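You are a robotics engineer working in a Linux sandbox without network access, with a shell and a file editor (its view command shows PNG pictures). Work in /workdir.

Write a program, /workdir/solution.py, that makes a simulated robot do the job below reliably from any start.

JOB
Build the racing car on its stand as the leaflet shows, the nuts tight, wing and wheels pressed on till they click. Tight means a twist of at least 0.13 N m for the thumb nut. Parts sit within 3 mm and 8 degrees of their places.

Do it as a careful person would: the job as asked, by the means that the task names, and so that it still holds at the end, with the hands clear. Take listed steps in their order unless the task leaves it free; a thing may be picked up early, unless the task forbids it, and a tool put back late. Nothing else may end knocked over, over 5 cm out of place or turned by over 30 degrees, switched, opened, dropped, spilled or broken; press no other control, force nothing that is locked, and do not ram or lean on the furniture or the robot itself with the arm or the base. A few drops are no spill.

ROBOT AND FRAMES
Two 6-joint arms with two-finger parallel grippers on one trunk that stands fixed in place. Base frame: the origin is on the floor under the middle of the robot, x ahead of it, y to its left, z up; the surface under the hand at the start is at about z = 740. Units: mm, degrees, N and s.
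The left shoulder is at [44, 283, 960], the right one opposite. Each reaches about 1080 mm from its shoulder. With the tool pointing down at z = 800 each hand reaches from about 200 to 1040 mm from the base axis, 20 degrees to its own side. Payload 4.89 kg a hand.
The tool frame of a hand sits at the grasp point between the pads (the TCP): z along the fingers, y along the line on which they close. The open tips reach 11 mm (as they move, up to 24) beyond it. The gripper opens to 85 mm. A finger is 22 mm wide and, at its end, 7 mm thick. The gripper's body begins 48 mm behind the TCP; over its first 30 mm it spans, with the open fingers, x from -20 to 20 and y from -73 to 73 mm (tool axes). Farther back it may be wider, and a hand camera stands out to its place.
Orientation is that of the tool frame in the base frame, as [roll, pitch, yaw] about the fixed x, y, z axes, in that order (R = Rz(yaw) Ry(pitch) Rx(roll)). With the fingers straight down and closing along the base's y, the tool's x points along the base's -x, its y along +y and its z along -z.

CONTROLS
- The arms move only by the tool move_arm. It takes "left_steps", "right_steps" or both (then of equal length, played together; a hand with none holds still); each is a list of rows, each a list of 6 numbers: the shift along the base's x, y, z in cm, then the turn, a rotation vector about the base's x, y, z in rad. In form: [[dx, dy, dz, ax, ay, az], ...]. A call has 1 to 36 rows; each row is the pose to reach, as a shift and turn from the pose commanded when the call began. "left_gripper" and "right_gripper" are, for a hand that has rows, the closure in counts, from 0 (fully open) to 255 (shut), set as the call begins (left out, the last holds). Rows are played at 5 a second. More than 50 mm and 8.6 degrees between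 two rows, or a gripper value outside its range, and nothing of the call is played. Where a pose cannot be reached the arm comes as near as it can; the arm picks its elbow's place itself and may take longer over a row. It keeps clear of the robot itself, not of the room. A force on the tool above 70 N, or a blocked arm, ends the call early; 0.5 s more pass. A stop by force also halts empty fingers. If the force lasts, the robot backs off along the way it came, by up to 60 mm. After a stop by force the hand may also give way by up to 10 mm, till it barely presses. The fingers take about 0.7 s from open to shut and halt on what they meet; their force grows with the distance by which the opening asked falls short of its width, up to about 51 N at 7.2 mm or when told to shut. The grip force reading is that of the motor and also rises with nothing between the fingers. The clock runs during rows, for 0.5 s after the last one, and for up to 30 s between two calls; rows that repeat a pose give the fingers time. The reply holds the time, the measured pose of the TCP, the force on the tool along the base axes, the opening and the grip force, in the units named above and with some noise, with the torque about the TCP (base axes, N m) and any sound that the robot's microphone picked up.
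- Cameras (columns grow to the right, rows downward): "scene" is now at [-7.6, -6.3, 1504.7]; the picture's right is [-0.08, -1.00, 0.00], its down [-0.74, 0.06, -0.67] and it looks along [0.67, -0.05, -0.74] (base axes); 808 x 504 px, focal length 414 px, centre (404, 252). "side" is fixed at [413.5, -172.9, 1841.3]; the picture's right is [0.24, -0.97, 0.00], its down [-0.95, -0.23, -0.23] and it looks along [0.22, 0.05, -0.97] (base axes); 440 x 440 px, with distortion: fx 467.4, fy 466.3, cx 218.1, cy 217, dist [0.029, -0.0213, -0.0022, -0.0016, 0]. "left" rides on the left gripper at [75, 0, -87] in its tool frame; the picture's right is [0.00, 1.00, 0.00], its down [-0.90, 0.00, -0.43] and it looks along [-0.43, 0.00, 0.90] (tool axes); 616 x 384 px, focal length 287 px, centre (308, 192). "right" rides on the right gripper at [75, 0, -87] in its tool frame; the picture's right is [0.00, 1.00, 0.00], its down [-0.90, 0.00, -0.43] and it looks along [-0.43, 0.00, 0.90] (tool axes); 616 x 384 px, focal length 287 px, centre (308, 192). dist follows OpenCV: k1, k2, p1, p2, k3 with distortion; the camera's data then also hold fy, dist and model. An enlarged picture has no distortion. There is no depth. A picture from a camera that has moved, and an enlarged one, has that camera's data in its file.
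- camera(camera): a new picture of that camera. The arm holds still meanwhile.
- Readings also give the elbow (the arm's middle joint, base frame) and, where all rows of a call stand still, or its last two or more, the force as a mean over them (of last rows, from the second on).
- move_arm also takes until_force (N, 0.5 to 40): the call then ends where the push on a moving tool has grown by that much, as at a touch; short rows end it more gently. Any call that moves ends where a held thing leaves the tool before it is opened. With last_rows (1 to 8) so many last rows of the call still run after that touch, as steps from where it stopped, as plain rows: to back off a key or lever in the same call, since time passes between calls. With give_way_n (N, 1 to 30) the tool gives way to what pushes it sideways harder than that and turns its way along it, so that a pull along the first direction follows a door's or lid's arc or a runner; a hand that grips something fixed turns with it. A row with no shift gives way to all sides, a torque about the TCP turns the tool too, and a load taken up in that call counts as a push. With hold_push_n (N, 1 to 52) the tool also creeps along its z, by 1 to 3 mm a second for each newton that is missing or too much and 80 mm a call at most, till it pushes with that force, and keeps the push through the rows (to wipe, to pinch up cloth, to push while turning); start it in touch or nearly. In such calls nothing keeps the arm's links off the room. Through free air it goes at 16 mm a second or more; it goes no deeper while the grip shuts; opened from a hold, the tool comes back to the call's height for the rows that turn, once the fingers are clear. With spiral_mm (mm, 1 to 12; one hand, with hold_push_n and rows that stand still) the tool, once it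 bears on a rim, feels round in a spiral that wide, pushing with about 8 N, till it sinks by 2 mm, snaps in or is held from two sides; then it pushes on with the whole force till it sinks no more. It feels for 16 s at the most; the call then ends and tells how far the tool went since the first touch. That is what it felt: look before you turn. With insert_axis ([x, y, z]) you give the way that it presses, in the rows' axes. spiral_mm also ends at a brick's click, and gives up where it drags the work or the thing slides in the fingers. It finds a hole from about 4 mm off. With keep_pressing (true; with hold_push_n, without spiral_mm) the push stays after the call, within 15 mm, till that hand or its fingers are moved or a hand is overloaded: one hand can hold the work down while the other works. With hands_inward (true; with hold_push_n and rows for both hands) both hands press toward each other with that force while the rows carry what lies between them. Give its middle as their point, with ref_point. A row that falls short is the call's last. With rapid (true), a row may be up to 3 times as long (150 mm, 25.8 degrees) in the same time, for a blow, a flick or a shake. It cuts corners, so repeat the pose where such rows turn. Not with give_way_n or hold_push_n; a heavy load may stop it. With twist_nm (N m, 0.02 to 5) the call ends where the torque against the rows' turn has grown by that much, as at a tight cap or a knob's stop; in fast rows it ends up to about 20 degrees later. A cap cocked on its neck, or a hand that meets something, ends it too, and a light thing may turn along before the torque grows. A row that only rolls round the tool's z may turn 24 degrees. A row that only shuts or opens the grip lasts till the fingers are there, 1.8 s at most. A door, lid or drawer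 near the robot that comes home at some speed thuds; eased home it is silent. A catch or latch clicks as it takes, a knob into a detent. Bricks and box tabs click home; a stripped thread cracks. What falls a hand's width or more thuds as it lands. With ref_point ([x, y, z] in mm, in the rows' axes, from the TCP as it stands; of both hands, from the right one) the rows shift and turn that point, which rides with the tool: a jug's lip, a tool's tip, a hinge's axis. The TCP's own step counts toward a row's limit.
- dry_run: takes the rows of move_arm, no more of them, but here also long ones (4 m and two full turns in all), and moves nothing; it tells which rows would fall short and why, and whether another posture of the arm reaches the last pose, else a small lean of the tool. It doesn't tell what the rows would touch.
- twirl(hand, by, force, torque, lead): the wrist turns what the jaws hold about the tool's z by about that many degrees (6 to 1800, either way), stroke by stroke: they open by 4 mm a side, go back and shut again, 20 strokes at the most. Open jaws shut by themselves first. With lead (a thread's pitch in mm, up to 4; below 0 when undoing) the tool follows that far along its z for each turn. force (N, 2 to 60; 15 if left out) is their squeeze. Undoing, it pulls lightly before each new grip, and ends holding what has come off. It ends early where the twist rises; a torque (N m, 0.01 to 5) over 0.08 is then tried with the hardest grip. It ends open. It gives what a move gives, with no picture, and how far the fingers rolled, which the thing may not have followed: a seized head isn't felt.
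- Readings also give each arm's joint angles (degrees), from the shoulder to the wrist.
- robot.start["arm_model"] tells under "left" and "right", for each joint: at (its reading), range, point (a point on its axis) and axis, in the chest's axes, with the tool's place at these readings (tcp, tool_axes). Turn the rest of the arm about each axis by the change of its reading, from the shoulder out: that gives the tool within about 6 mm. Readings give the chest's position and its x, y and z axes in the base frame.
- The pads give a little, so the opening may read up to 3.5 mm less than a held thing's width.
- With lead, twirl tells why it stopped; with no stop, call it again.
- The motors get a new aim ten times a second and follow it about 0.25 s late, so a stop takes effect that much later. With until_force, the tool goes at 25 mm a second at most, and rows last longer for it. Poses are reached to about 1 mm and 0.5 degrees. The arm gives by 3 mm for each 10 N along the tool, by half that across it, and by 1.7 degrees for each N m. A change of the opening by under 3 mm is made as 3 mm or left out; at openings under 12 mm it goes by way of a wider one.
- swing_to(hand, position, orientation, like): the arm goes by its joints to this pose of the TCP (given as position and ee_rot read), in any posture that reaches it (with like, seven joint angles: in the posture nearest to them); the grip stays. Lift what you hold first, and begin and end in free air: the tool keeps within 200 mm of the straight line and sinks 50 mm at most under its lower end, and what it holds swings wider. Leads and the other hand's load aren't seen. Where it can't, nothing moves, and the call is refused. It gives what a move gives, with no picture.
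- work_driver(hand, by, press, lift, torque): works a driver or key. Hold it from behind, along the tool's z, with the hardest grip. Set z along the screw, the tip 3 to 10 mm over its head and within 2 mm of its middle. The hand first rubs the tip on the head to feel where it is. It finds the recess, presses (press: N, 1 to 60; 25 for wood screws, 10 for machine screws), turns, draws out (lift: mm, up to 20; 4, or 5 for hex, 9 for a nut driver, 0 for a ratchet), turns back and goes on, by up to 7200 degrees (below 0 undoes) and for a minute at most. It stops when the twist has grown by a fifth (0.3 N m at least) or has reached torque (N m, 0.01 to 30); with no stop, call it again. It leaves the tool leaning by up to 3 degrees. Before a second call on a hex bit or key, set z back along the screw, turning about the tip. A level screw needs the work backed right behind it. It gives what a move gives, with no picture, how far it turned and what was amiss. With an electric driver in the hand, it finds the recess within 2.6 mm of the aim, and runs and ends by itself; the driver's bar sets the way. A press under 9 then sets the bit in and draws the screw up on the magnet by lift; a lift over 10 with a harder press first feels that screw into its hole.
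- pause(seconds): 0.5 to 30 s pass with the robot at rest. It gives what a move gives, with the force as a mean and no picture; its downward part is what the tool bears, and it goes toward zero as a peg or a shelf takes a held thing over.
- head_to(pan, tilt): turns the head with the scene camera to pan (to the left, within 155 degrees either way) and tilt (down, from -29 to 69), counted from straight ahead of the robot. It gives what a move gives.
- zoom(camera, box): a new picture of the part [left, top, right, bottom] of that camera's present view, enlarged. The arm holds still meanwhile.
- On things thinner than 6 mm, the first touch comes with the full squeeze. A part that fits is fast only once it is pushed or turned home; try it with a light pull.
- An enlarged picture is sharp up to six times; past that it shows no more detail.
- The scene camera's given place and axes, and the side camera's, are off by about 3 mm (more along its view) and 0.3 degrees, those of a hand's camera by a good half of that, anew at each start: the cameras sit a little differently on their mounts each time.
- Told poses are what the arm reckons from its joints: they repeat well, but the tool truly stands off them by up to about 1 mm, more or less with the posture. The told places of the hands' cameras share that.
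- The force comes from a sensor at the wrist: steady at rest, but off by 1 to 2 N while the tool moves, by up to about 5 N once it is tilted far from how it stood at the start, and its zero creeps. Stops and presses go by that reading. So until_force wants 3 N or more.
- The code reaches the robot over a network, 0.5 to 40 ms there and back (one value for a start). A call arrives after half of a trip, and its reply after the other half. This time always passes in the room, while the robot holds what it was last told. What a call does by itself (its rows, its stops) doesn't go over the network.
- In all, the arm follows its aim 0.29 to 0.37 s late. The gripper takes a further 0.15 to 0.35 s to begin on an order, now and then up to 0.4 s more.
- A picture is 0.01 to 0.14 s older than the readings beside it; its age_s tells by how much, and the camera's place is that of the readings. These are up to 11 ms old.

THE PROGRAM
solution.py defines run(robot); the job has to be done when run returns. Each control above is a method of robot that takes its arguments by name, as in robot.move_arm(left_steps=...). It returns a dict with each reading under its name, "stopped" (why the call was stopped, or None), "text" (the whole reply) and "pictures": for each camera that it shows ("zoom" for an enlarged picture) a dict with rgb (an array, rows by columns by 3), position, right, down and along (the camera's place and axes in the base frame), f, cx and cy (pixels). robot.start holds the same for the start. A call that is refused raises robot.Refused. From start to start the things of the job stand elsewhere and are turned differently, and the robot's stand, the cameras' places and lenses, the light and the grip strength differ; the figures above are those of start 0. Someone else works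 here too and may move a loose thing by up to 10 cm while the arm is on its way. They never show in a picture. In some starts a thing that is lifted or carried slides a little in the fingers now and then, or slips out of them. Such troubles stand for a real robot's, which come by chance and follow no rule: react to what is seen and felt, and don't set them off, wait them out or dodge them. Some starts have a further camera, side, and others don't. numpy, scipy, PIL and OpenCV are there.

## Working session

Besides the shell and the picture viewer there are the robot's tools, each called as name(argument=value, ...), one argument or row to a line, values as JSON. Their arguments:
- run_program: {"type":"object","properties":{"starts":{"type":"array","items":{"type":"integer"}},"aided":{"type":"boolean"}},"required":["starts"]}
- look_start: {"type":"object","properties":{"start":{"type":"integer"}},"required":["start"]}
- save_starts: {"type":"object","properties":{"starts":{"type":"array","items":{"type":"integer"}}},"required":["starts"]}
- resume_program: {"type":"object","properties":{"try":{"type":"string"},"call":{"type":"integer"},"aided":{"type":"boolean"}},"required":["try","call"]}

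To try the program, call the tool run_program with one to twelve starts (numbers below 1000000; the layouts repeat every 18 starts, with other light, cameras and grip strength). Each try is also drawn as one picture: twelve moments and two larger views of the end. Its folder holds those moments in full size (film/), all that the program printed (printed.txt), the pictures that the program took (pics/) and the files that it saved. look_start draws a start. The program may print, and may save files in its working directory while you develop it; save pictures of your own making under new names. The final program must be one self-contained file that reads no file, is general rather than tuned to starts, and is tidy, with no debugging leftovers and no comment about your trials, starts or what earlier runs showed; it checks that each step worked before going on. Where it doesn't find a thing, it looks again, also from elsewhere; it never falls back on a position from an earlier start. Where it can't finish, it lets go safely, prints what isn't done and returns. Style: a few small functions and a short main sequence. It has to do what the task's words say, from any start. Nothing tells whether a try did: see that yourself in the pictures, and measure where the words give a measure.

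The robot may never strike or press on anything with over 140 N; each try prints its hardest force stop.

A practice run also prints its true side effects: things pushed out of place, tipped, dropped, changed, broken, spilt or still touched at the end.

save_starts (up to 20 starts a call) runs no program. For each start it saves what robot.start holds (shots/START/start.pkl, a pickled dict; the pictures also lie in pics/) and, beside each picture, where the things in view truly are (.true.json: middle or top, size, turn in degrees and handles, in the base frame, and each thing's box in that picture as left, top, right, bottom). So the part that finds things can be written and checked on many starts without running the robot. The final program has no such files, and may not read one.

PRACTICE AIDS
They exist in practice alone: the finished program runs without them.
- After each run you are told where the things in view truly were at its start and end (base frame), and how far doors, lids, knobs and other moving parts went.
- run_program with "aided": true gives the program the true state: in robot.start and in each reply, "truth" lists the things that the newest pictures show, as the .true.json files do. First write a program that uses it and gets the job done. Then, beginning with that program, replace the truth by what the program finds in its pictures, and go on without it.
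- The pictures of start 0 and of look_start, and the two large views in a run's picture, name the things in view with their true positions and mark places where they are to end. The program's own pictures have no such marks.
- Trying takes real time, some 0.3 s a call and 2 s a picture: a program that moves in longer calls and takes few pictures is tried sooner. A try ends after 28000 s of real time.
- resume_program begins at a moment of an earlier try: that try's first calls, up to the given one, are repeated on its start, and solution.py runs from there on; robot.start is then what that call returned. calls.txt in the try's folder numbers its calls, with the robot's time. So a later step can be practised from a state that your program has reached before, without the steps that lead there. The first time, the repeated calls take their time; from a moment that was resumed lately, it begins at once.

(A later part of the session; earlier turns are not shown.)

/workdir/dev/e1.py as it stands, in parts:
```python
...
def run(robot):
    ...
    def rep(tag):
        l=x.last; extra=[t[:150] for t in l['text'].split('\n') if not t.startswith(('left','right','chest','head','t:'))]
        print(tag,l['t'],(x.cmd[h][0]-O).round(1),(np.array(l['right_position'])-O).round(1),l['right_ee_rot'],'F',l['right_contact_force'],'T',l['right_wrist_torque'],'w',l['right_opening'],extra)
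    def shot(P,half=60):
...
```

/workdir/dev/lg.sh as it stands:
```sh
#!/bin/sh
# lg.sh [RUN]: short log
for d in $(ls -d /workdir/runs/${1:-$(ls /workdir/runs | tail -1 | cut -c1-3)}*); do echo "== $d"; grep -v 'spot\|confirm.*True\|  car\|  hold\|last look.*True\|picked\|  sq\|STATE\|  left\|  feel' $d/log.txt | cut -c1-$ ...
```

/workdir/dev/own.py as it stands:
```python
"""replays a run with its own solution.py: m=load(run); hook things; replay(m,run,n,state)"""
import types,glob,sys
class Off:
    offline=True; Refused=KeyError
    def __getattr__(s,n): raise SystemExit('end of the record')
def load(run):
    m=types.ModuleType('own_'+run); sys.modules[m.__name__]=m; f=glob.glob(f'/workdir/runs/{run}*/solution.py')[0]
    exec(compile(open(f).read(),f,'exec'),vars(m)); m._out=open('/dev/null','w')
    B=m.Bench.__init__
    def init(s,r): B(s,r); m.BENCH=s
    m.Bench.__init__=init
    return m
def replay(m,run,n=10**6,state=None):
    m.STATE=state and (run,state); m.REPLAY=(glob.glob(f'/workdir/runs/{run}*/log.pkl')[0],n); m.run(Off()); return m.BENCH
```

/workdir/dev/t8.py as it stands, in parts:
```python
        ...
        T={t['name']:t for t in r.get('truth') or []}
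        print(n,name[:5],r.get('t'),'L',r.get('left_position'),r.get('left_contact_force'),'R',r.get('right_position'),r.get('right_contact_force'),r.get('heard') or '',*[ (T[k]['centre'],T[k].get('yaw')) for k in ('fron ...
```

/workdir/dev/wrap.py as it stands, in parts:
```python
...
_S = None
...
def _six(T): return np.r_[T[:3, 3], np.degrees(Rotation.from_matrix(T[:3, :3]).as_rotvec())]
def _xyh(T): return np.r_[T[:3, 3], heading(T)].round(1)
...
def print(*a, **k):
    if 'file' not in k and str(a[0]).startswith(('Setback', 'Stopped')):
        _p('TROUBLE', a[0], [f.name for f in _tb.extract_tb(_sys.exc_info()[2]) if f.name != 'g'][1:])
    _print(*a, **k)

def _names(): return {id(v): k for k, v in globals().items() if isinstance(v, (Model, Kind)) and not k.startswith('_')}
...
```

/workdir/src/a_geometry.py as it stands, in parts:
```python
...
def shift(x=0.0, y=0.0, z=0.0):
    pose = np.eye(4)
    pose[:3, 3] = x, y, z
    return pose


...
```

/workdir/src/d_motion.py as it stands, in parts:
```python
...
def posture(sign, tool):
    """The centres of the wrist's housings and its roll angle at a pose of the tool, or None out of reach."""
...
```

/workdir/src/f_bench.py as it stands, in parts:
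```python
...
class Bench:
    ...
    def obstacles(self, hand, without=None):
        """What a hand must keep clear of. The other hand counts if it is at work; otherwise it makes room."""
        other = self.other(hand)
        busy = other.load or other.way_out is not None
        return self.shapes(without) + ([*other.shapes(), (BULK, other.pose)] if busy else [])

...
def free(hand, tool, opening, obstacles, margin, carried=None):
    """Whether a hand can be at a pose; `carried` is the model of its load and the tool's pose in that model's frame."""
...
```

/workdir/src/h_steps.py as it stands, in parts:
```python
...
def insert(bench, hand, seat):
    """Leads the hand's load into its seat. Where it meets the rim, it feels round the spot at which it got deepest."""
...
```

run_program(
  starts=[74,75,76,80,82,83],
  aided=true,
)

```text
start 74: the program ran to its end; ended at 457 s after 252 calls; force stops 0; side effects: rc bumper is still touched; picture: runs/051_start74/film.png
truly, at the start (base frame, mm): car battery middle [630.0, 264.0, 751.0], turned 63.0 degrees; finned controller middle [706.0, -68.0, 751.0], turned -73.0 degrees; small receiver middle [511.0, -54.0, 749.0], turned -6.0 degrees; steering servo middle [874.0, -300.0, 757.0], turned 51.0 degrees; car motor middle [697.0, 33.0, 753.0], turned 97.0 degrees; battery strap middle [641.0, 157.0, 747.0], turned -135.0 degrees; front bumper middle [565.0, 39.0, 748.0], turned -170.0 degrees; aerial tube middle [604.0, -258.0, 808.0], turned -117.0 degrees; racing wheel middle [416.0, 203.0, 776.0], turned -6.0 degrees; racing wheel middle [409.0, 135.0, 776.0], turned 174.0 degrees; racing wheel middle [500.0, 194.0, 776.0], turned -6.0 degrees; racing wheel middle [492.0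, 126.0, 776.0], turned 174.0 degrees; thumb nut middle [662.0, -125.0, 746.0], turned -63.0 degrees; thumb nut middle [698.0, -168.0, 746.0], turned -131.0 degrees; rear wing middle [610.0, -182.0, 750.0], turned 0.0 degrees; car chassis middle [614.0, -40.0, 811.0], turned -90.0 degrees
truly, at the end (base frame, mm): car battery middle [630.0, 264.0, 751.0], turned 63.0 degrees; finned controller middle [596.0, 60.0, 751.0], turned -90.0 degrees; small receiver middle [317.0, -40.0, 749.0], turned -90.0 degrees; steering servo middle [874.0, -300.0, 757.0], turned 51.0 degrees; car motor middle [497.0, -220.0, 753.0], turned -180.0 degrees; battery strap middle [641.0, 157.0, 747.0], turned -135.0 degrees; front bumper middle [394.0, -238.0, 772.0], turned -59.0 degrees; aerial tube middle [604.0, -258.0, 808.0], turned -117.0 degrees; racing wheel middle [416.0, 203.0, 776.0], turned -6.0 degrees; racing wheel middle [409.0, 135.0, 776.0], turned 174.0 degrees; racing wheel middle [500.0, 194.0, 776.0], turned -6.0 degrees; racing wheel middle [492.0, 126.0, 776.0], turned 174.0 degrees; thumb nut middle [662.0, -125.0, 746.0], turned -63.0 degrees; thumb nut middle [698.0, -168.0, 746.0], turned -131.0 degrees; rear wing middle [610.0, -182.0, 750.0], turned 0.0 degrees; car chassis middle [416.0, -43.0, 771.0], turned 0.0 degrees
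truly, parts that move: brown mailer right front ear turns from 90 (shut) to 0 (open) degrees: -0 at the start, -0 to -0 on the way, -0 at the end; brown mailer right inner wall turns from 90 (shut) to 0 (open) degrees: -0 at the start, -0 to -0 on the way, -0 at the end
Setback: the bumper slipped out of the fingers.
Setback: the right arm finds no free way.
Setback: the right arm finds no free way.
Setback: the right arm finds no free way.
Setback: the right arm finds no free way.
Setback: the right arm finds no free way.
Setback: the right arm finds no free way.
Setback: the right arm finds no free way.
Stopped because the right arm finds no free way. Not done: controller, receiver, servo, motor, battery, strap, thumb nut, thumb nut, aerial, wing, bumper, wheel, wheel, wheel, wheel.
Setback: the right arm finds no free way.
Setback: the right arm finds no free way.
Setback: the right arm finds no free way.
Setback: the right arm finds no free way.
Setback: the right arm finds no free way.
Setback: the right arm finds no free way.
Setback: the right arm finds no free way.
Setback: the right arm finds no free way.

start 75: the program ran to its end; ended at 1314 s after 671 calls; force stops 0; side effects: none; picture: runs/051_start75/film.png
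truly, at the start (base frame, mm): car battery middle [406.0, 239.0, 751.0], turned -55.0 degrees; finned controller middle [432.0, -115.0, 751.0], turned 6.0 degrees; small receiver middle [406.0, -175.0, 749.0], turned -49.0 degrees; steering servo middle [513.0, -191.0, 757.0], turned 45.0 degrees; car motor middle [835.0, -271.0, 753.0], turned 161.0 degrees; battery strap middle [570.0, 78.0, 747.0], turned 80.0 degrees; front bumper middle [676.0, -146.0, 748.0], turned -119.0 degrees; aerial tube middle [563.0, -297.0, 808.0], turned -114.0 degrees; racing wheel middle [518.0, 214.0, 776.0], turned 2.0 degrees; racing wheel middle [521.0, 146.0, 776.0], turned -178.0 degrees; racing wheel middle [602.0, 217.0, 776.0], turned 2.0 degrees; racing wheel middle [605.0, 149.0, 776.0], turned -178.0 degrees; thumb nut middle [462.0, 60.0, 746.0], turned 9.0 degrees; thumb nut middle [585.0, -196.0, 746.0], turned 23.0 degrees; rear wing middle [715.0, -273.0, 750.0], turned -61.0 degrees; mended receiver middle [590.0, 416.0, 752.0], turned -86.0 degrees
truly, at the end (base frame, mm): car battery middle [604.0, -16.0, 794.0], turned -90.0 degrees; finned controller middle [645.0, -65.0, 794.0], turned -90.0 degrees; small receiver middle [605.0, -65.0, 792.0], turned -90.0 degrees; steering servo middle [559.0, -65.0, 800.0], turned -90.0 degrees; car motor middle [687.0, -40.0, 798.0], turned 90.0 degrees; battery strap middle [603.0, -16.0, 812.0], turned 90.0 degrees; front bumper middle [489.0, -41.0, 791.0], turned 90.0 degrees; aerial tube middle [686.0, -77.0, 843.0], turned -99.0 degrees; racing wheel middle [517.0, 28.0, 796.0], turned 0.0 degrees; racing wheel middle [717.0, -109.0, 796.0], turned 180.0 degrees; racing wheel middle [717.0, 28.0, 796.0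], turned 0.0 degrees; racing wheel middle [517.0, -109.0, 796.0], turned 180.0 degrees; thumb nut middle [544.0, -17.0, 815.0], turned 4.0 degrees; thumb nut middle [662.0, -16.0, 815.0], turned 28.0 degrees; rear wing middle [747.0, -40.0, 840.0], turned -90.0 degrees; brown mailer right front ear middle [448.0, 599.0, 741.0], turned to -0.0 degrees (shut 90.0, open 0.0)
truly, parts that move: brown mailer right front ear turns from 90 (shut) to 0 (open) degrees: -0 at the start, -0 to -0 on the way, -0 at the end
The car is built.

start 76: the program ran to its end; ended at 1916 s after 966 calls; force stops 0; side effects: none; picture: runs/051_start76/film.png
truly, at the start (base frame, mm): car battery middle [867.0, 178.0, 751.0], turned 83.0 degrees; finned controller middle [781.0, -102.0, 751.0], turned -162.0 degrees; steering servo middle [652.0, -87.0, 757.0], turned -113.0 degrees; car motor middle [732.0, -82.0, 753.0], turned -97.0 degrees; battery strap middle [684.0, 187.0, 747.0], turned 114.0 degrees; front bumper middle [534.0, 150.0, 748.0], turned -33.0 degrees; aerial tube middle [755.0, -222.0, 808.0], turned -128.0 degrees; racing wheel middle [658.0, 347.0, 776.0], turned 0.0 degrees; racing wheel middle [657.0, 279.0, 776.0], turned 180.0 degrees; racing wheel middle [742.0, 347.0, 776.0], turned 0.0 degrees; racing wheel middle [741.0, 279.0, 776.0], turned 180.0 degrees; thumb nut middle [823.0, -236.0, 746.0], turned -101.0 degrees; thumb nut middle [474.0, -216.0, 746.0], turned 57.0 degrees; rear wing middle [904.0, -32.0, 750.0], turned -95.0 degrees; aerial block middle [755.0, -222.0, 751.0], turned -128.0 degrees; propeller duct middle [695.0, -342.0, 754.0], turned -90.0 degrees
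truly, at the end (base frame, mm): car battery middle [753.0, 84.0, 794.0], turned 90.0 degrees; finned controller middle [795.0, 35.0, 794.0], turned -90.0 degrees; small receiver middle [755.0, 35.0, 792.0], turned -90.0 degrees; steering servo middle [708.0, 35.0, 800.0], turned -90.0 degrees; car motor middle [837.0, 60.0, 798.0], turned -91.0 degrees; battery strap middle [753.0, 84.0, 812.0], turned 90.0 degrees; front bumper middle [639.0, 59.0, 791.0], turned -90.0 degrees; aerial tube middle [836.0, 23.0, 843.0], turned -93.0 degrees; racing wheel middle [867.0, 129.0, 796.0], turned 0.0 degrees; racing wheel middle [867.0, -8.0, 796.0], turned -180.0 degrees; racing wheel middle [667.0, 129.0, 796.0], turned 0.0 degrees; racing wheel middle [667.0, -9.0, 796.0], turned -180.0 degrees; thumb nut middle [812.0, 84.0, 815.0], turned -90.0 degrees; thumb nut middle [694.0, 84.0, 815.0], turned 61.0 degrees; rear wing middle [897.0, 60.0, 840.0], turned -90.0 degrees; brown mailer right front ear middle [598.0, 699.0, 741.0], turned to -0.0 degrees (shut 90.0, open 0.0)
truly, parts that move: brown mailer right front ear turns from 90 (shut) to 0 (open) degrees: -0 at the start, -0 to -0 on the way, -0 at the end
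Setback: the chassis slipped out of the fingers.
Setback: the fingers missed the wing.
Setback: the aerial slipped out of the fingers.
Setback: the aerial slipped out of the fingers.
Setback: the wing slipped out of the fingers.
Setback: the wheel slipped out of the fingers.
The car is built.

start 80: the program ran to its end; ended at 1404 s after 635 calls; force stops 0; side effects: none; picture: runs/051_start80/film.png
truly, at the start (base frame, mm): car battery middle [731.0, 342.0, 751.0], turned -8.0 degrees; finned controller middle [692.0, 237.0, 751.0], turned -126.0 degrees; small receiver middle [647.0, 32.0, 749.0], turned -89.0 degrees; steering servo middle [390.0, 123.0, 757.0], turned -82.0 degrees; car motor middle [564.0, -14.0, 753.0], turned -169.0 degrees; battery strap middle [823.0, 406.0, 747.0], turned 12.0 degrees; front bumper middle [480.0, 39.0, 748.0], turned -100.0 degrees; aerial tube middle [676.0, -78.0, 808.0], turned -125.0 degrees; racing wheel middle [474.0, 278.0, 776.0], turned 26.0 degrees; racing wheel middle [504.0, 217.0, 776.0], turned -154.0 degrees; racing wheel middle [550.0, 315.0, 776.0], turned 26.0 degrees; racing wheel middle [580.0, 253.0, 776.0], turned -154.0 degrees; thumb nut middle [526.0, 33.0, 746.0], turned 115.0 degrees; thumb nut middle [550.0, -99.0, 746.0], turned 109.0 degrees; rear wing middle [748.0, -172.0, 750.0], turned 87.0 degrees; car chassis middle [614.0, 110.0, 811.0], turned -90.0 degrees
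truly, at the end (base frame, mm): car battery middle [579.0, 134.0, 794.0], turned -90.0 degrees; finned controller middle [620.0, 85.0, 794.0], turned -90.0 degrees; small receiver middle [580.0, 86.0, 792.0], turned -90.0 degrees; steering servo middle [533.0, 85.0, 800.0], turned -90.0 degrees; car motor middle [662.0, 110.0, 797.0], turned -91.0 degrees; battery strap middle [579.0, 134.0, 812.0], turned 90.0 degrees; front bumper middle [551.0, -22.0, 748.0], turned -98.0 degrees; aerial tube middle [661.0, 73.0, 843.0], turned -127.0 degrees; racing wheel middle [474.0, 278.0, 776.0], turned 26.0 degrees; racing wheel middle [504.0, 217.0, 776.0], turned -154.0 degrees; racing wheel middle [550.0, 315.0, 776.0], turned 26.0 degrees; racing wheel middle [580.0, 253.0, 776.0], turned -154.0 degrees; thumb nut middle [637.0, 134.0, 815.0], turned -10.0 degrees; thumb nut middle [519.0, 135.0, 815.0], turned 130.0 degrees; rear wing middle [410.0, 110.0, 750.0], turned 90.0 degrees; propeller duct middle [545.0, -408.0, 754.0], turned -90.0 degrees
Setback: the car stands askew.
Setback: the car is not where it should be.
Setback: the car is not where it should be.
Setback: the car is not where it should be.
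Setback: the wing slipped out of the fingers.
Setback: the car is not where it should be.
Setback: the car is not where it should be.
Setback: the car is not where it should be.
Stopped because the car is not where it should be. Not done: wing, bumper, wheel, wheel, wheel, wheel.
Setback: the wing slipped out of the fingers.

start 82: the program ran to its end; ended at 2286 s after 1313 calls; force stops 0; side effects: none; picture: runs/051_start82/film.png
truly, at the start (base frame, mm): car battery middle [722.0, 264.0, 751.0], turned 32.0 degrees; finned controller middle [575.0, -14.0, 751.0], turned -16.0 degrees; small receiver middle [668.0, 42.0, 749.0], turned 17.0 degrees; steering servo middle [573.0, -138.0, 757.0], turned -71.0 degrees; car motor middle [520.0, -349.0, 753.0], turned -73.0 degrees; battery strap middle [722.0, 117.0, 747.0], turned -59.0 degrees; front bumper middle [916.0, -204.0, 748.0], turned -5.0 degrees; aerial tube middle [646.0, -219.0, 808.0], turned -84.0 degrees; racing wheel middle [488.0, 197.0, 776.0], turned -28.0 degrees; racing wheel middle [456.0, 137.0, 776.0], turned 152.0 degrees; racing wheel middle [562.0, 158.0, 776.0], turned -28.0 degrees; racing wheel middle [530.0, 98.0, 776.0], turned 152.0 degrees; thumb nut middle [610.0, -305.0, 746.0], turned -22.0 degrees; rear wing middle [768.0, -182.0, 750.0], turned -111.0 degrees; mended receiver middle [640.0, 416.0, 752.0], turned -86.0 degrees; aerial block middle [646.0, -219.0, 751.0], turned -84.0 degrees
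truly, at the end (base frame, mm): car battery middle [652.0, -17.0, 794.0], turned 90.0 degrees; finned controller middle [694.0, -65.0, 794.0], turned -90.0 degrees; small receiver middle [654.0, -65.0, 792.0], turned -90.0 degrees; steering servo middle [608.0, -65.0, 800.0], turned -90.0 degrees; car motor middle [736.0, -40.0, 798.0], turned -90.0 degrees; battery strap middle [652.0, -16.0, 812.0], turned -90.0 degrees; front bumper middle [538.0, -41.0, 791.0], turned -91.0 degrees; aerial tube middle [735.0, -77.0, 843.0], turned -68.0 degrees; racing wheel middle [766.0, 29.0, 796.0], turned 0.0 degrees; racing wheel middle [567.0, -109.0, 796.0], turned -180.0 degrees; racing wheel middle [566.0, 28.0, 796.0], turned 0.0 degrees; racing wheel middle [767.0, -109.0, 796.0], turned -180.0 degrees; thumb nut middle [593.0, -16.0, 815.0], turned 32.0 degrees; thumb nut middle [711.0, -16.0, 815.0], turned 164.0 degrees; rear wing middle [796.0, -40.0, 840.0], turned -90.0 degrees; brown mailer right front ear middle [498.0, 599.0, 741.0], turned to -0.0 degrees (shut 90.0, open 0.0)
truly, parts that move: brown mailer right front ear turns from 90 (shut) to 0 (open) degrees: -0 at the start, -0 to -0 on the way, -0 at the end; brown mailer right inner wall turns from 90 (shut) to 0 (open) degrees: -0 at the start, -0 to -0 on the way, -0 at the end
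Setback: the chassis slipped out of the fingers.
Setback: the battery is no longer where it was.
Setback: the thumb nut slipped out of the fingers.
Setback: the thumb nut slipped out of the fingers.
Setback: the thumb nut slipped out of the fingers.
Setback: the wing does not go in.
The car is built.

start 83: the program ran to its end; ended at 2932 s after 1249 calls; force stops 0; side effects: none; picture: runs/051_start83/film.png
truly, at the start (base frame, mm): car battery middle [835.0, 138.0, 751.0], turned 6.0 degrees; finned controller middle [830.0, 18.0, 751.0], turned 75.0 degrees; small receiver middle [742.0, -185.0, 749.0], turned -49.0 degrees; steering servo middle [605.0, -341.0, 757.0], turned -2.0 degrees; car motor middle [771.0, 25.0, 753.0], turned 87.0 degrees; battery strap middle [977.0, 178.0, 747.0], turned -92.0 degrees; front bumper middle [734.0, -273.0, 748.0], turned -110.0 degrees; aerial tube middle [768.0, -394.0, 808.0], turned -62.0 degrees; racing wheel middle [542.0, 95.0, 776.0], turned -4.0 degrees; racing wheel middle [537.0, 27.0, 776.0], turned 176.0 degrees; racing wheel middle [626.0, 89.0, 776.0], turned -4.0 degrees; racing wheel middle [621.0, 21.0, 776.0], turned 176.0 degrees; thumb nut middle [594.0, -195.0, 746.0], turned 29.0 degrees; rear wing middle [833.0, -289.0, 750.0], turned -87.0 degrees; wheel board middle [580.0, 58.0, 746.0], turned -94.0 degrees; propeller duct middle [645.0, -492.0, 754.0], turned -90.0 degrees
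truly, at the end (base frame, mm): car battery middle [700.0, -66.0, 794.0], turned 89.0 degrees; finned controller middle [741.0, -115.0, 794.0], turned 90.0 degrees; small receiver middle [701.0, -114.0, 792.0], turned -91.0 degrees; steering servo middle [654.0, -114.0, 800.0], turned -91.0 degrees; car motor middle [783.0, -91.0, 798.0], turned 90.0 degrees; battery strap middle [699.0, -66.0, 812.0], turned -91.0 degrees; front bumper middle [585.0, -88.0, 791.0], turned 89.0 degrees; aerial tube middle [781.0, -127.0, 843.0], turned -34.0 degrees; racing wheel middle [814.0, -22.0, 796.0], turned -1.0 degrees; racing wheel middle [812.0, -160.0, 796.0], turned 179.0 degrees; racing wheel middle [612.0, -157.0, 796.0], turned 179.0 degrees; racing wheel middle [878.0, 2.0, 768.0], turned -179.0 degrees; thumb nut middle [759.0, -66.0, 815.0], turned 22.0 degrees; thumb nut middle [641.0, -65.0, 815.0], turned 6.0 degrees; rear wing middle [843.0, -91.0, 840.0], turned -91.0 degrees; brown mailer right front ear middle [548.0, 549.0, 741.0], turned to -0.0 degrees (shut 90.0, open 0.0)
truly, parts that move: brown mailer right front ear turns from 90 (shut) to 0 (open) degrees: -0 at the start, -0 to -0 on the way, -0 at the end; brown mailer front wall turns from 90 (shut) to 0 (open) degrees: 0 at the start, 0 to 0 on the way, 0 at the end
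Setback: the wheel slipped out of the fingers.
Stopped because the wheel cannot be found. Not done: wheel.
```

```bash
cd /workdir/dev; sh lg.sh 051_start74 | head -30 | cut -c1-220; grep -n '' ../runs/051_start74/log.txt | sed -n '/plan bumper/,$p' | head -20 | cut -c1-200;  tail -12 ../runs/051_start74/calls.txt | cut -c1-250
```

```text
== /workdir/runs/051_start74
[32 44s] car [617.2 -39.9 740.2 -0. ] leaflet y 35.0 [([ 0.09, 1.4 , -1.65, 0.05, -0.2 , 0.06]), ([-1.83, 0.61, 1.67, -0.1 , 0.02, 0.05])]
[101 173s] plan chassis aside ('right', 0, 0, ([-12. , -3.5, 44.5]), ([417., -40., 700., 90.])) 0.5s
[132 225s] plan motor aside ('right', 0, 0, ([ 0. , 0. , 12.5]), ([ 497., -220., 740., 90.])) 0.9s
[155 266s] plan receiver aside ('right', 0, 0, ([0. , 0. , 3.5]), ([317., -40., 740., 0.])) 0.4s
[178 307s] plan bumper aside ('left', 0, 0, ([ 0. , -38.5, 6. ]), ([ 397., -220., 740., -90.])) 0.5s
[187 326s] ! move_arm ['stopped in row 8 (left hand): the held thing left the tool; the commanded pose is now the measured one']
[187 326s] TROUBLE Setback: the bumper slipped out of the fingers. ['clear_stand', '<genexpr>', 'set_aside', 'put_down', 'travel', 'follow', 'check_load']
[197 344s] askew 0.35 [ 428.7 -138.8 796.4 32.4 -132. 114.4] 4s
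[197 344s] confirm bumper 0 False 0.35 v3 [ 425.8 -175.1 764.7 -88.3] moved [0. 0.] true-est [ 66.2 72.1 -18.9] yaw -148.0 tilt 84
[211 375s] askew 0.56 [ 495.3 -107.1 760.8 -71. -118.1 -20.3] 4s
[213 385s] plan controller aside ('right', 0, 0, ([0., 0., 4.]), ([597., 60., 740., 0.])) 0.5s
[236 425s] plan bumper aside ('right', 45, 60, ([ 5.1, -1.1, 8.2]), ([ 417., -240., 776., 180.])) 2.7s
[252 457s] TROUBLE Setback: the right arm finds no free way. ['clear_stand', 'inspect', 'confirm', 'look_at', 'travel', 'park', 'route']
[252 457s] TROUBLE Setback: the right arm finds no free way. ['clear_stand', 'inspect', 'confirm', 'look_at', 'travel', 'park', 'route']
[252 457s] TROUBLE Setback: the right arm finds no free way. ['clear_stand', 'inspect', 'confirm', 'look_at', 'travel', 'park', 'route']
[252 457s] TROUBLE Setback: the right arm finds no free way. ['clear_stand', 'inspect', 'confirm', 'look_at', 'travel', 'park', 'route']
[252 457s] TROUBLE Setback: the right arm finds no free way. ['clear_stand', 'inspect', 'confirm', 'look_at', 'travel', 'park', 'route']
[252 457s] TROUBLE Setback: the right arm finds no free way. ['clear_stand', 'inspect', 'confirm', 'look_at', 'travel', 'park', 'route']
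[252 457s] TROUBLE Setback: the right arm finds no free way. ['clear_stand', 'inspect', 'confirm', 'look_at', 'travel', 'park', 'route']
[252 457s] TROUBLE Stopped because the right arm finds no free way. Not done: controller, receiver, servo, motor, battery, strap, thumb nut, thumb nut, aerial, wing, bumper, wheel, wheel, wh
[252 457s] TROUBLE Setback: the right arm finds no free way. ['stand_back', 'park', 'route']
[252 457s] TROUBLE Setback: the right arm finds no free way. ['stand_back', 'park', 'route']
[252 457s] TROUBLE Setback: the right arm finds no free way. ['stand_back', 'park', 'route']
[252 457s] TROUBLE Setback: the right arm finds no free way. ['stand_back', 'park', 'route']
[252 457s] TROUBLE Setback: the right arm finds no free way. ['stand_back', 'park', 'route']
[252 457s] TROUBLE Setback: the right arm finds no free way. ['stand_back', 'park', 'route']
[252 457s] TROUBLE Setback: the right arm finds no free way. ['stand_back', 'park', 'route']
[252 457s] TROUBLE Setback: the right arm finds no free way. ['stand_back', 'park', 'route']
[252 457s] END real 562 cpu 82
51:[178 307s] plan bumper aside ('left', 0, 0, array([  0. , -38.5,   6. ]), array([ 397., -220.,  740.,  -90.])) 0.5s
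52:[182 315s] last look bumper True 0.79 [0.6 0.2] true-est [ 0.4 -0.  -0.2] yaw -170.0 tilt 0
53:[186 323s] picked bumper 20.1
54:[187 326s]    ! move_arm ['stopped in row 8 (left hand): the held thing left the tool; the commanded pose is now the measured one']
55:[187 326s] TROUBLE Setback: the bumper slipped out of the fingers. ['clear_stand', '<genexpr>', 'set_aside', 'put_down', 'travel', 'follow', 'check_load']
56:[197 344s]   askew 0.35 [ 428.7 -138.8  796.4   32.4 -132.   114.4] 4s
57:[197 344s] confirm bumper 0 False 0.35 v3 [ 425.8 -175.1  764.7  -88.3] moved [0. 0.] true-est [ 66.2  72.1 -18.9] yaw -148.0 tilt 84
58:[202 354s] spot bumper [[494.0, -106.0, 740.0, 123.0]] 2.5s
59:[211 375s]   askew 0.56 [ 495.3 -107.1  760.8  -71.  -118.1  -20.3] 4s
60:[211 375s] confirm bumper 90 True 0.53 v3 [487.8 -97.  750.  -61.8] moved [ 15.  179.2] true-est [-0.2  0.9  4. ] yaw -148.0 tilt 84
61:[213 385s] plan controller aside ('right', 0, 0, array([0., 0., 4.]), array([597.,  60., 740.,   0.])) 0.5s
62:[217 393s] last look controller True 0.72 [0.1 0.1] true-est [-0.5  0.4 -0.4] yaw -73.0 tilt 0
63:[221 402s] picked controller 25.8
64:[224 405s]   hold 0.67 [-0.62  0.05 -0.03 -0.05 -0.02  0.28]
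65:[226 409s]   feel True goal-pose [ 0.28 -0.26 -1.73] F [ 0.2 -0.2  0.5]
66:[234 420s] confirm controller 0 True 0.66 v2 [596.8  60.5 740.    0.2] moved [0.6 0.2] true-est [-0.8 -0.5 -0.4] yaw -90.0 tilt 0
67:[236 425s] plan bumper aside ('right', 45, 60, array([ 5.1, -1.1,  8.2]), array([ 417., -240.,  776.,  180.])) 2.7s
68:[240 436s] last look bumper True 0.63 [2.2 0.8] true-est [ 1.3 -0.8  4. ] yaw -148.0 tilt 84
69:[244 444s] picked bumper 17.1
70:[247 450s]   hold 0.77 [ 1.46 -0.04 -3.21  0.53  4.31 -0.52]
241 436.9 s move_arm
242 440.4 s move_arm
243 442.6 s move_arm
244 444.1 s move_arm
245 448.8 s move_arm
246 449.8 s pause
247 449.8 s camera
248 451.2 s move_arm
249 452.7 s move_arm
250 454.7 s move_arm
251 456.2 s move_arm
252 457.3 s move_arm
```

View /workdir/runs/051_start74/film.png

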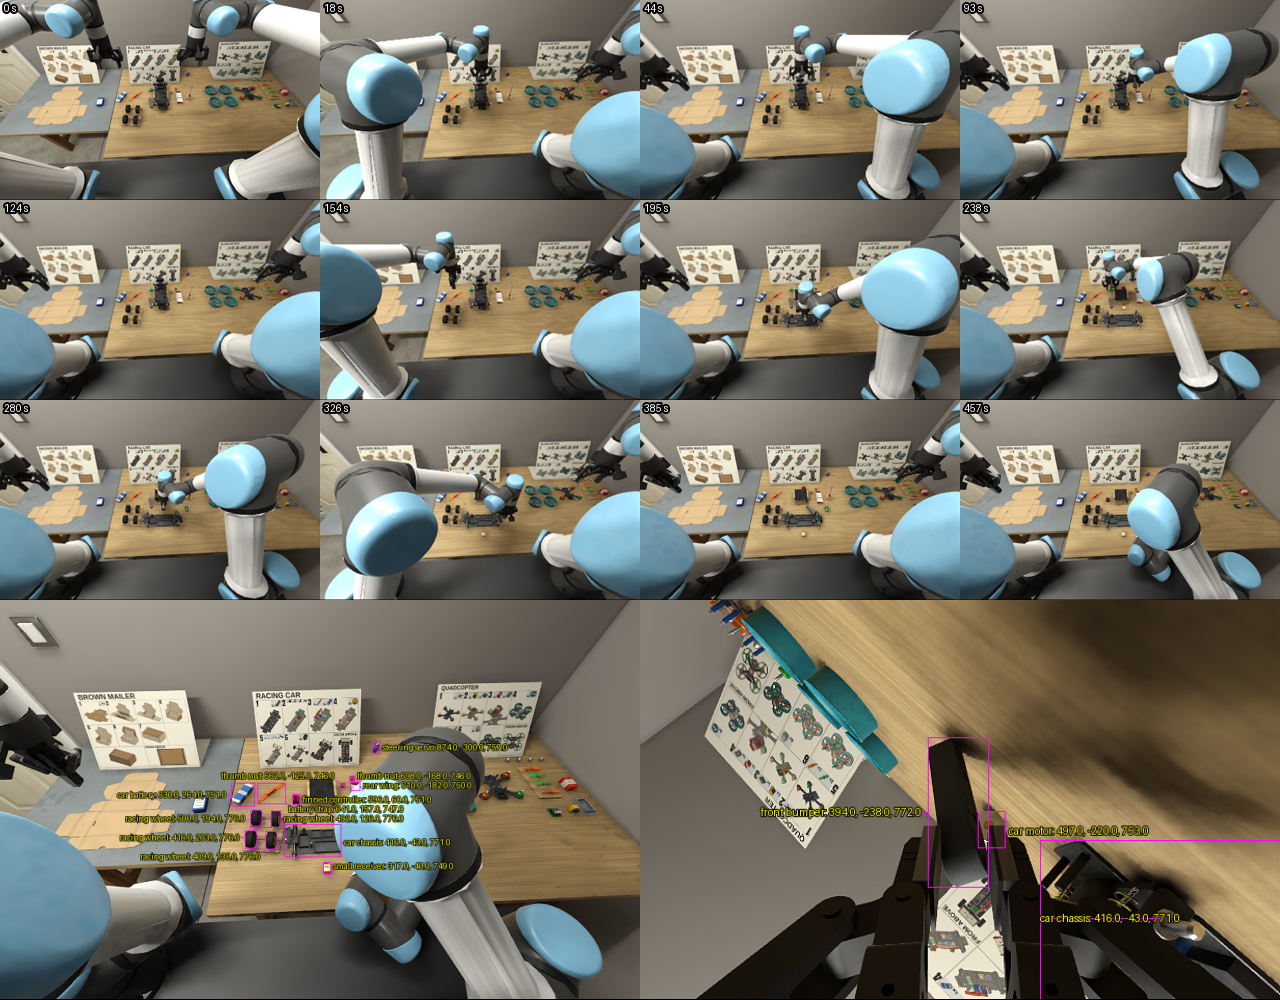

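```bash
cd /workdir/dev; export OMP_NUM_THREADS=1; cat > /tmp/t7.py <<'E'
import sys; sys.path.insert(0,'/workdir/dev')
from own import *
import numpy as np, pickle
m=load('051_start74')
R=m.route
seen=[]
def route(bench,hand,goal,opening):
    try: return R(bench,hand,goal,opening)
    except m.Trouble:
        if sys._getframe(1).f_code.co_name=='park':
            seen.append((hand,goal,opening)); raise SystemExit
        raise
m.route=route
b=replay(m,'051_start74',252)
hand,goal,op=seen[0]
print('aim',m._six(hand.aim),hand.aim[:3,2],'goal',m._six(goal),op,hand.opening)
obs=b.obstacles(hand)
names=m._names()
for k in range(0,220,10):
    p=m.shift(z=k)@hand.aim
    print(k,[ (names.get(id(mo)),) for mo,po in obs if not m.free(hand,p,op,[(mo,po)],1)][:3], m.posture(hand.sign,p))
print([(t.kind.name,m._xyh(t.pose)) for t in b.loose if t.kind.name=='bumper'])
L=m._S.log
for n in range(240,253):
    r=L[n][2]
    if 'right_position' in r: print(n,L[n][0],r['right_position'],r['right_ee_rot'],r['right_opening'],r['right_contact_force'],[(t['centre'],t['yaw'],t['tilt']) for t in r.get('truth') or [] if t['name']=='front bumper'])
E
python3 /tmp/t7.py 2>&1 | tail -90 | tr -s ' \n' | cut -c1-200 | grep -v '^ \['
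```

```text
Setback: the bumper slipped out of the fingers.
aim [ 350.46 -206.23 798.81 -22.96 122.82 -49.92] [ 0.76 -0.45 -0.47] goal [ 400. -520. 1100. 0. 180. 0.] 20.5 20.5
0 [] (array([[ 166.96, -96.21, 911.89],
10 [] (array([[ 166.96, -96.21, 921.89],
20 [('STAND',), ('LEAFLET',), ('CHASSIS',)] None
30 [('STAND',), ('LEAFLET',), ('CHASSIS',)] None
40 [('STAND',), ('LEAFLET',), ('CHASSIS',)] None
50 [('STAND',), ('LEAFLET',), ('CHASSIS',)] None
60 [('STAND',), ('LEAFLET',), ('CHASSIS',)] None
70 [('STAND',), ('LEAFLET',), ('CHASSIS',)] None
80 [('STAND',), ('LEAFLET',), ('CHASSIS',)] None
90 [('STAND',), ('LEAFLET',), ('CHASSIS',)] None
100 [('STAND',), ('LEAFLET',), ('CHASSIS',)] None
110 [('STAND',), ('LEAFLET',), ('CHASSIS',)] None
120 [('STAND',), ('LEAFLET',), ('CHASSIS',)] None
130 [('STAND',), ('LEAFLET',), ('CHASSIS',)] None
140 [('STAND',), ('LEAFLET',), ('CHASSIS',)] None
150 [('STAND',), ('LEAFLET',), ('CHASSIS',)] None
160 [] (array([[ 166.96, -96.21, 1071.89],
170 [] (array([[ 166.96, -96.21, 1081.89],
180 [] (array([[ 166.96, -96.21, 1091.89],
190 [] (array([[ 166.96, -96.21, 1101.89],
200 [] (array([[ 166.96, -96.21, 1111.89],
210 [] (array([[ 166.96, -96.21, 1121.89],
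[('bumper', array([ 417.2, -239.9, 776.5, 180. ]))]
241 move_arm [506.3, -92.7, 827.4] [-179.8, -44.9, -148.8] 24.7 [0.1, -1.6, 0.7] [([492.0, -103.0, 754.0], -148.0, 84)]
242 move_arm [505.9, -92.7, 772.0] [-179.8, -44.9, -148.8] 24.7 [0.3, -0.9, 0.8] [([492.0, -103.0, 754.0], -148.0, 84)]
243 move_arm [506.1, -92.8, 772.0] [-179.7, -44.9, -148.8] 17.1 [0.5, -1.6, 0.9] [([491.0, -102.0, 754.0], -148.0, 90)]
244 move_arm [506.0, -92.6, 827.0] [-179.8, -44.9, -148.8] 17.1 [0.0, -1.2, 0.2] [([491.0, -102.0, 809.0], -148.0, 90)]
245 move_arm [394.8, -233.1, 825.1] [-125.2, 30.1, -144.4] 17.1 [-3.5, -1.6, -0.3] [([413.0, -246.0, 813.0], -96.0, 44)]
246 pause [394.8, -233.1, 825.2] [-125.2, 30.1, -144.4] 17.1 [-3.7, -1.7, -0.5] [([413.0, -245.0, 813.0], -96.0, 44)]
248 move_arm [396.9, -234.8, 799.5] [-123.4, 33.0, -140.6] 17.1 [-3.6, -1.2, -0.4] [([416.0, -246.0, 788.0], -90.0, 45)]
249 move_arm [396.9, -234.7, 799.5] [-123.4, 33.0, -140.6] 17.1 [-3.7, -1.6, -0.1] [([416.0, -246.0, 788.0], -90.0, 45)]
250 move_arm [397.0, -234.7, 799.6] [-123.8, 32.6, -140.9] 20.5 [-3.7, -1.5, -0.1] [([418.0, -248.0, 782.0], -96.0, 52)]
251 move_arm [350.1, -206.2, 805.9] [-123.7, 32.7, -140.8] 20.5 [-3.5, -1.6, -0.1] [([394.0, -239.0, 774.0], -59.0, 37)]
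252 move_arm [350.0, -206.3, 798.1] [-123.9, 33.1, -140.9] 20.5 [-4.0, -1.8, -0.1] [([394.0, -238.0, 772.0], -59.0, 32)]
```

```bash
cd /workdir/dev; sed -n '/picked thumb nut/,$p' ../runs/051_start80/log.txt | grep -v 'spot\|confirm.*True\|last look.*True\|STATE' | sed 's/  */ /g; s/array//g' | cut -c1-170 | head -70
```

```text
[244 391s] picked thumb nut 18.2
[248 395s] hold 0.50 [-0.1 -0.01 0.02 -0.02 -0.91 0.02]
[248 395s] car right [-1.37 1.04 -0.26 0.8 0.36 0.34] 0.61
[252 401s] left 9.51 [-0.9 0.29 0. ]
[253 403s] left 6.3 [-0.07 0.38 0. ]
[257 405s] hold 0.53 [-0.15 0.04 0.02 0. -1.18 0.01]
[257 405s] car right [-1.98 0.74 -0.32 0.75 0.29 0.7 ] 0.60
[262 413s] left 3.65 [0.87 0.17 0. ]
[263 464s] ! twirl ['fingers rolled: 720.0']
[265 517s] ! twirl ['fingers rolled: 720.0']
[267 572s] ! twirl ['fingers rolled: 720.0']
[269 586s] ! twirl ['fingers rolled: 8.0', 'stopped: the twist at the wrist rose to the torque asked for']
[274 590s] car right [ 0.01 1.04 -0.49 0.68 0.22 0.49] 0.63
[274 590s] SEAT thumb nut True 3 0.60 [-0.3 0.5 1.7 -0.7 -1.6 0.2] true-est [-0.4 0.1 -0.8] yaw 130.0 tilt 0
[274 590s] plan thumb nut seat None 2.2s
[276 597s] plan thumb nut aside ('left', 15, 15, ([-0.3, 0. , 6. ]), ([438., 110., 740., 150.])) 2.9s
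[283 614s] picked thumb nut 18.2
[286 620s] hold 0.71 [-0.16 -0.06 -0.03 -0.01 -0.61 0.01]
[288 624s] feel True goal-pose [ 0.55 0.57 -1.51] F [-0.4 -0.2 0.1]
[296 635s] plan thumb nut seat ('left', 0, 1, ([0. , 0. , 3.5]), ([663., 135., 809., -15.])) 1.1s
[304 652s] picked thumb nut 17.9
[308 656s] hold 0.41 [-0.12 0.13 -0.08 -0.05 -0.69 0.02]
[308 656s] car left [-0.28 0.36 -0.36 0.64 0.2 0.57] 0.59
[313 664s] left 4.18 [-0.15 -0.03 0. ]
[314 716s] ! twirl ['fingers rolled: 720.0']
[316 770s] ! twirl ['fingers rolled: 720.0']
[318 824s] ! twirl ['fingers rolled: 720.0']
[320 838s] ! twirl ['fingers rolled: 0.0', 'stopped: the twist at the wrist rose to the torque asked for']
[325 842s] car left [-1.07 -0.1 -0.25 0.57 0.19 0.5 ] 0.65
[331 852s] SEAT thumb nut True 9 0.61 [ 0. -0.1 -0.2 -1.7 -0.1 -0.1] true-est [-0.3 0.1 -0.6] yaw -9.0 tilt 0
[331 852s] plan aerial seat ('right', 0, 1, ([ 0., 0., 95.]), ([ 687., 73., 783., -150.])) 1.0s
[340 874s] picked aerial 4.2
[344 877s] hold 0.44 [ 0.04 -0.02 0.01 -0.05 -0.21 0. ]
[344 877s] car right [-0.28 0.3 -0.16 0.55 0.14 0.57] 0.64
[349 887s] left 0.23 [-0.27 0.11 0. ]
[354 891s] car right [-0.06 0.27 -0.12 0.55 0.09 0.55] 0.62
[354 891s] SEAT aerial True 3 0.70 [-0.1 -0.4 0.1 0.6 0.3 0.3] true-est [-0.7 -0.2 -0.5] yaw -127.0 tilt 0
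[354 891s] plan wing seat ('right', 0, 1, ([0. , 0. , 6.5]), ([742., 111., 830., 0.])) 0.6s
[361 905s] picked wing 9.9
[365 912s] hold 0.60 [ 0.56 -0. 1.69 0.03 -2.22 -0. ]
[365 912s] car right [-4.52 0.48 -0.07 0.55 0.09 0.38] 0.47
[370 919s] left 10.67 [-1.04 -0.28 0. ]
[374 922s] hold 0.63 [-0.01 -0.01 0.11 -0.07 -0.31 0.04]
[374 922s] car right [ 5.21 0.59 -0.08 0.56 0.09 0.18] 0.51
[379 929s] left 10.67 [ 0.16 -0.77 0. ]
[383 931s] hold 0.63 [-0.11 -0. 0.03 -0.02 0.23 -0.02]
[383 931s] car right [ 4.76 0.25 0.01 0.56 0.09 -0.42] 0.42
[387 937s] left 10.54 [-0.53 0.24 0. ]
[391 940s] hold 0.63 [-0. -0.01 0.01 -0.02 0.07 0. ]
[391 940s] car right [14.73 0.49 0.06 0.55 0.09 0.08] 0.45
[396 946s] left 10.58 [-0.03 0.02 0. ]
[400 949s] hold 0.62 [ 0.02 0.01 0.02 0.01 -0.01 0.01]
[400 949s] car right [25.28 1.01 -0.01 0.56 0.09 0.08] 0.44
[400 949s] TROUBLE Setback: the car stands askew. ['fit', 'insert']
[405 959s] hold 0.65 [ 0.01 -0.03 0.03 -0.04 0.04 -0.09]
[407 963s] feel True goal-pose [-0.16 0.01 -1.75] F [-0.6 0. 0.9]
[412 970s] car right [26.16 0.43 0.69 0.55 0.08 0.56] 0.27
[422 990s] car right [-0.6 0.5 0.58 0. -0.01 -0.08] 0.27
[429 1004s] plan wing seat ('left', 0, 0, ([0. , 0. , 6.5]), ([742., 111., 832., -0.])) 0.2s
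[437 1020s] picked wing 9.9
[441 1029s] TROUBLE Setback: the car is not where it should be. ['fit', 'insert', 'sight_car']
[446 1039s] hold 0.68 [-0.17 0. 0.16 0.08 -0.48 -0.04]
[448 1042s] feel True goal-pose [-0.55 0.38 -1.64] F [-0.7 0.4 0.2]
[459 1064s] confirm bumper 0 False 0.32 v3 [480.9 40.4 740. 169.8] moved [0. 0.] true-est [ 70.1 -62.4 -0.2] yaw -98.0 tilt 0
[477 1087s] plan wing seat ('left', 0, 0, ([0. , 0. , 6.5]), ([742., 111., 832., -0.])) 0.2s
[485 1104s] picked wing 9.9
[489 1113s] TROUBLE Setback: the car is not where it should be. ['fit', 'insert', 'sight_car']
[494 1123s] hold 0.69 [-0.21 0.02 3.4 0.09 2.63 -0.03]
[496 1127s] feel True goal-pose [ 0.05 0.4 -1.53] F [-0.7 0.4 0.6]
[504 1140s] plan wing seat ('right', 0, 0, ([0. , 0. , 6.5]), ([742., 111., 832., -0.])) 0.2s
```

```bash
cd /workdir/dev; grep -n 'TROUBLE' ../runs/051_start83/log.txt | head -1; sed -n '/held thing left/,$p' ../runs/051_start83/log.txt | sed 's/  */ /g; s/array//g' | cut -c1-170 | head -60; grep -B6 'held thing left' ../runs/051_start83/log.txt | cut -c1-170
```

```text
202:[550 1167s] TROUBLE Setback: the wheel slipped out of the fingers. ['fit', 'insert', 'travel', 'follow', 'check_load']
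[550 1167s] ! move_arm ['heard: thud', 'stopped in row 5 (right hand): the held thing left the tool; the commanded pose is now the measured one']
[550 1167s] TROUBLE Setback: the wheel slipped out of the fingers. ['fit', 'insert', 'travel', 'follow', 'check_load']
[556 1178s] askew 0.15 [630.8 -47.9 791.9 30.7 89.2 -5.8] 8s
[556 1178s] confirm wheel 0 False 0.15 v2 [635.4 4.2 779.7 175.7] moved [0. 0.] true-est [-9.4 84.8 -3.7] yaw -4.0 tilt 90
[561 1190s] spot wheel [] 7.3s
[561 1190s] spot wheel [[878.0, 2.0, 768.0, 1.0]] 9.1s
[570 1221s] askew 0.34 [876.8 -8.1 760.1 50.1 160.4 28. ] 9s
[570 1221s] confirm wheel 0 False 0.34 v3 [877.7 1.9 767.7 1.1] moved [0. 0.] true-est [0.3 0.1 0.3] yaw -179.0 tilt 90
[570 1221s] spot wheel [] 9.5s
[582 1256s] spot wheel [] 7.4s
[582 1256s] spot wheel [[878.0, 2.0, 768.0, -179.0]] 9.2s
[591 1286s] askew 0.35 [ 877.6 -4.1 763.9 -26.3 -104. -28. ] 9s
[591 1286s] confirm wheel 0 False 0.35 v3 [ 877.7 1.9 767.7 -178.8] moved [0. 0.] true-est [0.3 0.1 0.3] yaw -179.0 tilt 90
[591 1286s] spot wheel [] 9.1s
[595 1314s] spot wheel [] 0.9s
[595 1314s] spot wheel [] 1.1s
[599 1324s] spot wheel [] 1.3s
[599 1324s] spot wheel [] 1.9s
[603 1335s] spot wheel [] 0.6s
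[603 1335s] spot wheel [] 0.5s
[607 1344s] spot wheel [] 1.1s
[607 1344s] spot wheel [] 1.1s
[611 1354s] spot wheel [] 2.2s
[611 1354s] spot wheel [] 2.4s
[615 1366s] spot wheel [[680.0, 281.0, 776.0, -88.0]] 2.1s
[621 1377s] askew 0.16 [682.7 332.5 745.1 136.7 21.5 -39.8] 9s
[621 1377s] confirm wheel 0 False 0.16 v2 [680.3 281.3 776. -87.9] moved [0. 0.] true-est [ -54.3 -192.3 0. ] yaw -4.0 tilt 90
[621 1377s] spot wheel [] 2.8s
[621 1377s] spot wheel [] 3.3s
[625 1401s] spot wheel [] 1.5s
[625 1401s] spot wheel [] 1.9s
[629 1410s] spot wheel [[445.0, 281.0, 776.0, -90.0]] 2.1s
[635 1422s] askew 0.31 [434.9 330.6 706.1 68.5 -35.9 61.6] 9s
[635 1422s] confirm wheel 0 False 0.31 v2 [444.6 280.6 776. -89.9] moved [0. 0.] true-est [ 97.4 -185.6 0. ] yaw -4.0 tilt 90
[635 1422s] spot wheel [[677.0, 34.0, 776.0, 141.0]] 2.6s
[641 1444s] askew 0.07 [645.1 71.1 760.7 38.1 -4.4 110.2] 9s
[641 1444s] confirm wheel 0 False 0.07 v2 [677.1 33.9 776. 141.4] moved [0. 0.] true-est [-51.1 55.1 0. ] yaw -4.0 tilt 90
[641 1444s] spot wheel [] 2.8s
[641 1444s] spot wheel [] 3.4s
[641 1444s] plan wheel seat ('right', 0, 0, ([-0., -7., -9.]), ([ 814., -159., 796., -0.])) 0.5s
[646 1471s] last look wheel True 0.61 [0.3 0.1] true-est [ 0.1 1.5 -0. ] yaw 176.0 tilt 90
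[650 1479s] picked wheel 55.6
[654 1484s] hold 0.35 [-1.63 -0.06 0.42 -0.01 -1.76 -0.23]
[654 1484s] car right [-2.64 -0.11 0.39 0.02 -0.04 -0.37] 0.44
[659 1493s] left 4.0 [-0.4 0. 0.12]
[664 1506s] feel True goal-pose [ 0.61 -0.6 -0.88] F [-0.7 -0.1 1.9]
[667 1510s] sq r [ 813.3 -168.3 807.8] F[-0.08 -1.56 -0.55] l [683.9 -66.2 846. ] F[-1.09 2.87 4.6 ]
[671 1515s] sq r [ 814.7 -166.7 807.6] F[ 2.67 -7.76 -0.62] l [684.1 -66.6 846.1] F[-0.92 5.07 11.82]
[675 1520s] ! move_arm ['heard: snap']
[675 1520s] sq r [ 815.5 -164.5 807.6] F[ -0.55 -18.73 -0.17] l [683.8 -66.9 846.1] F[-1.43 9.18 22.88]
[690 1538s] car right [-2.8 0.51 0.81 0.04 -0.05 0. ] 0.57
[690 1538s] SEAT wheel True 3 0.56 [ 0.1 -0.3 -1.8 1. -1.6 0.1] true-est [ 0.8 -1. -0.3] yaw -180.0 tilt 90
[690 1538s] STATE 12
[696 1546s] spot wheel [] 7.0s
[696 1546s] spot wheel [[878.0, 2.0, 768.0, 1.0]] 8.6s
[705 1576s] askew 0.34 [876.5 -9. 759.6 49.6 165.1 17.6] 9s
[705 1576s] confirm wheel 0 False 0.34 v3 [877.6 2. 767.7 1.2] moved [0. 0.] true-est [0.4 0. 0.3] yaw -179.0 tilt 90
[705 1576s] spot wheel [] 9.0s
[718 1614s] askew 0.15 [ 817.4 -125.4 791.9 11. -110.4 -19.1] 9s
[718 1614s] confirm wheel 0 False 0.15 v2 [830. -87. 800. 0.] moved [0. 0.] true-est [-15. -71. -4.] yaw -180.0 tilt 90
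[542 1150s]   bump 392 0.77 [-0.16 -0.5  -0.47]
[542 1150s] SEAT bumper True 3 0.79 [ 0.3  0.4  0.3  0.  -0.5 -0.5] true-est [0.  0.8 0.3] yaw 89.0 tilt 0
[542 1150s] STATE 11
[542 1150s] plan wheel seat ('right', 0, 0, array([-0., -7.,  9.]), array([ 814., -159.,  796.,  180.])) 0.6s
[545 1158s] last look wheel True 0.61 [0.2 0. ] true-est [ 0.3  1.4 -0. ] yaw 176.0 tilt 90
[549 1166s] picked wheel 55.6
[550 1167s]    ! move_arm ['heard: thud', 'stopped in row 5 (right hand): the held thing left the tool; the commanded pose is now the measured one']
```

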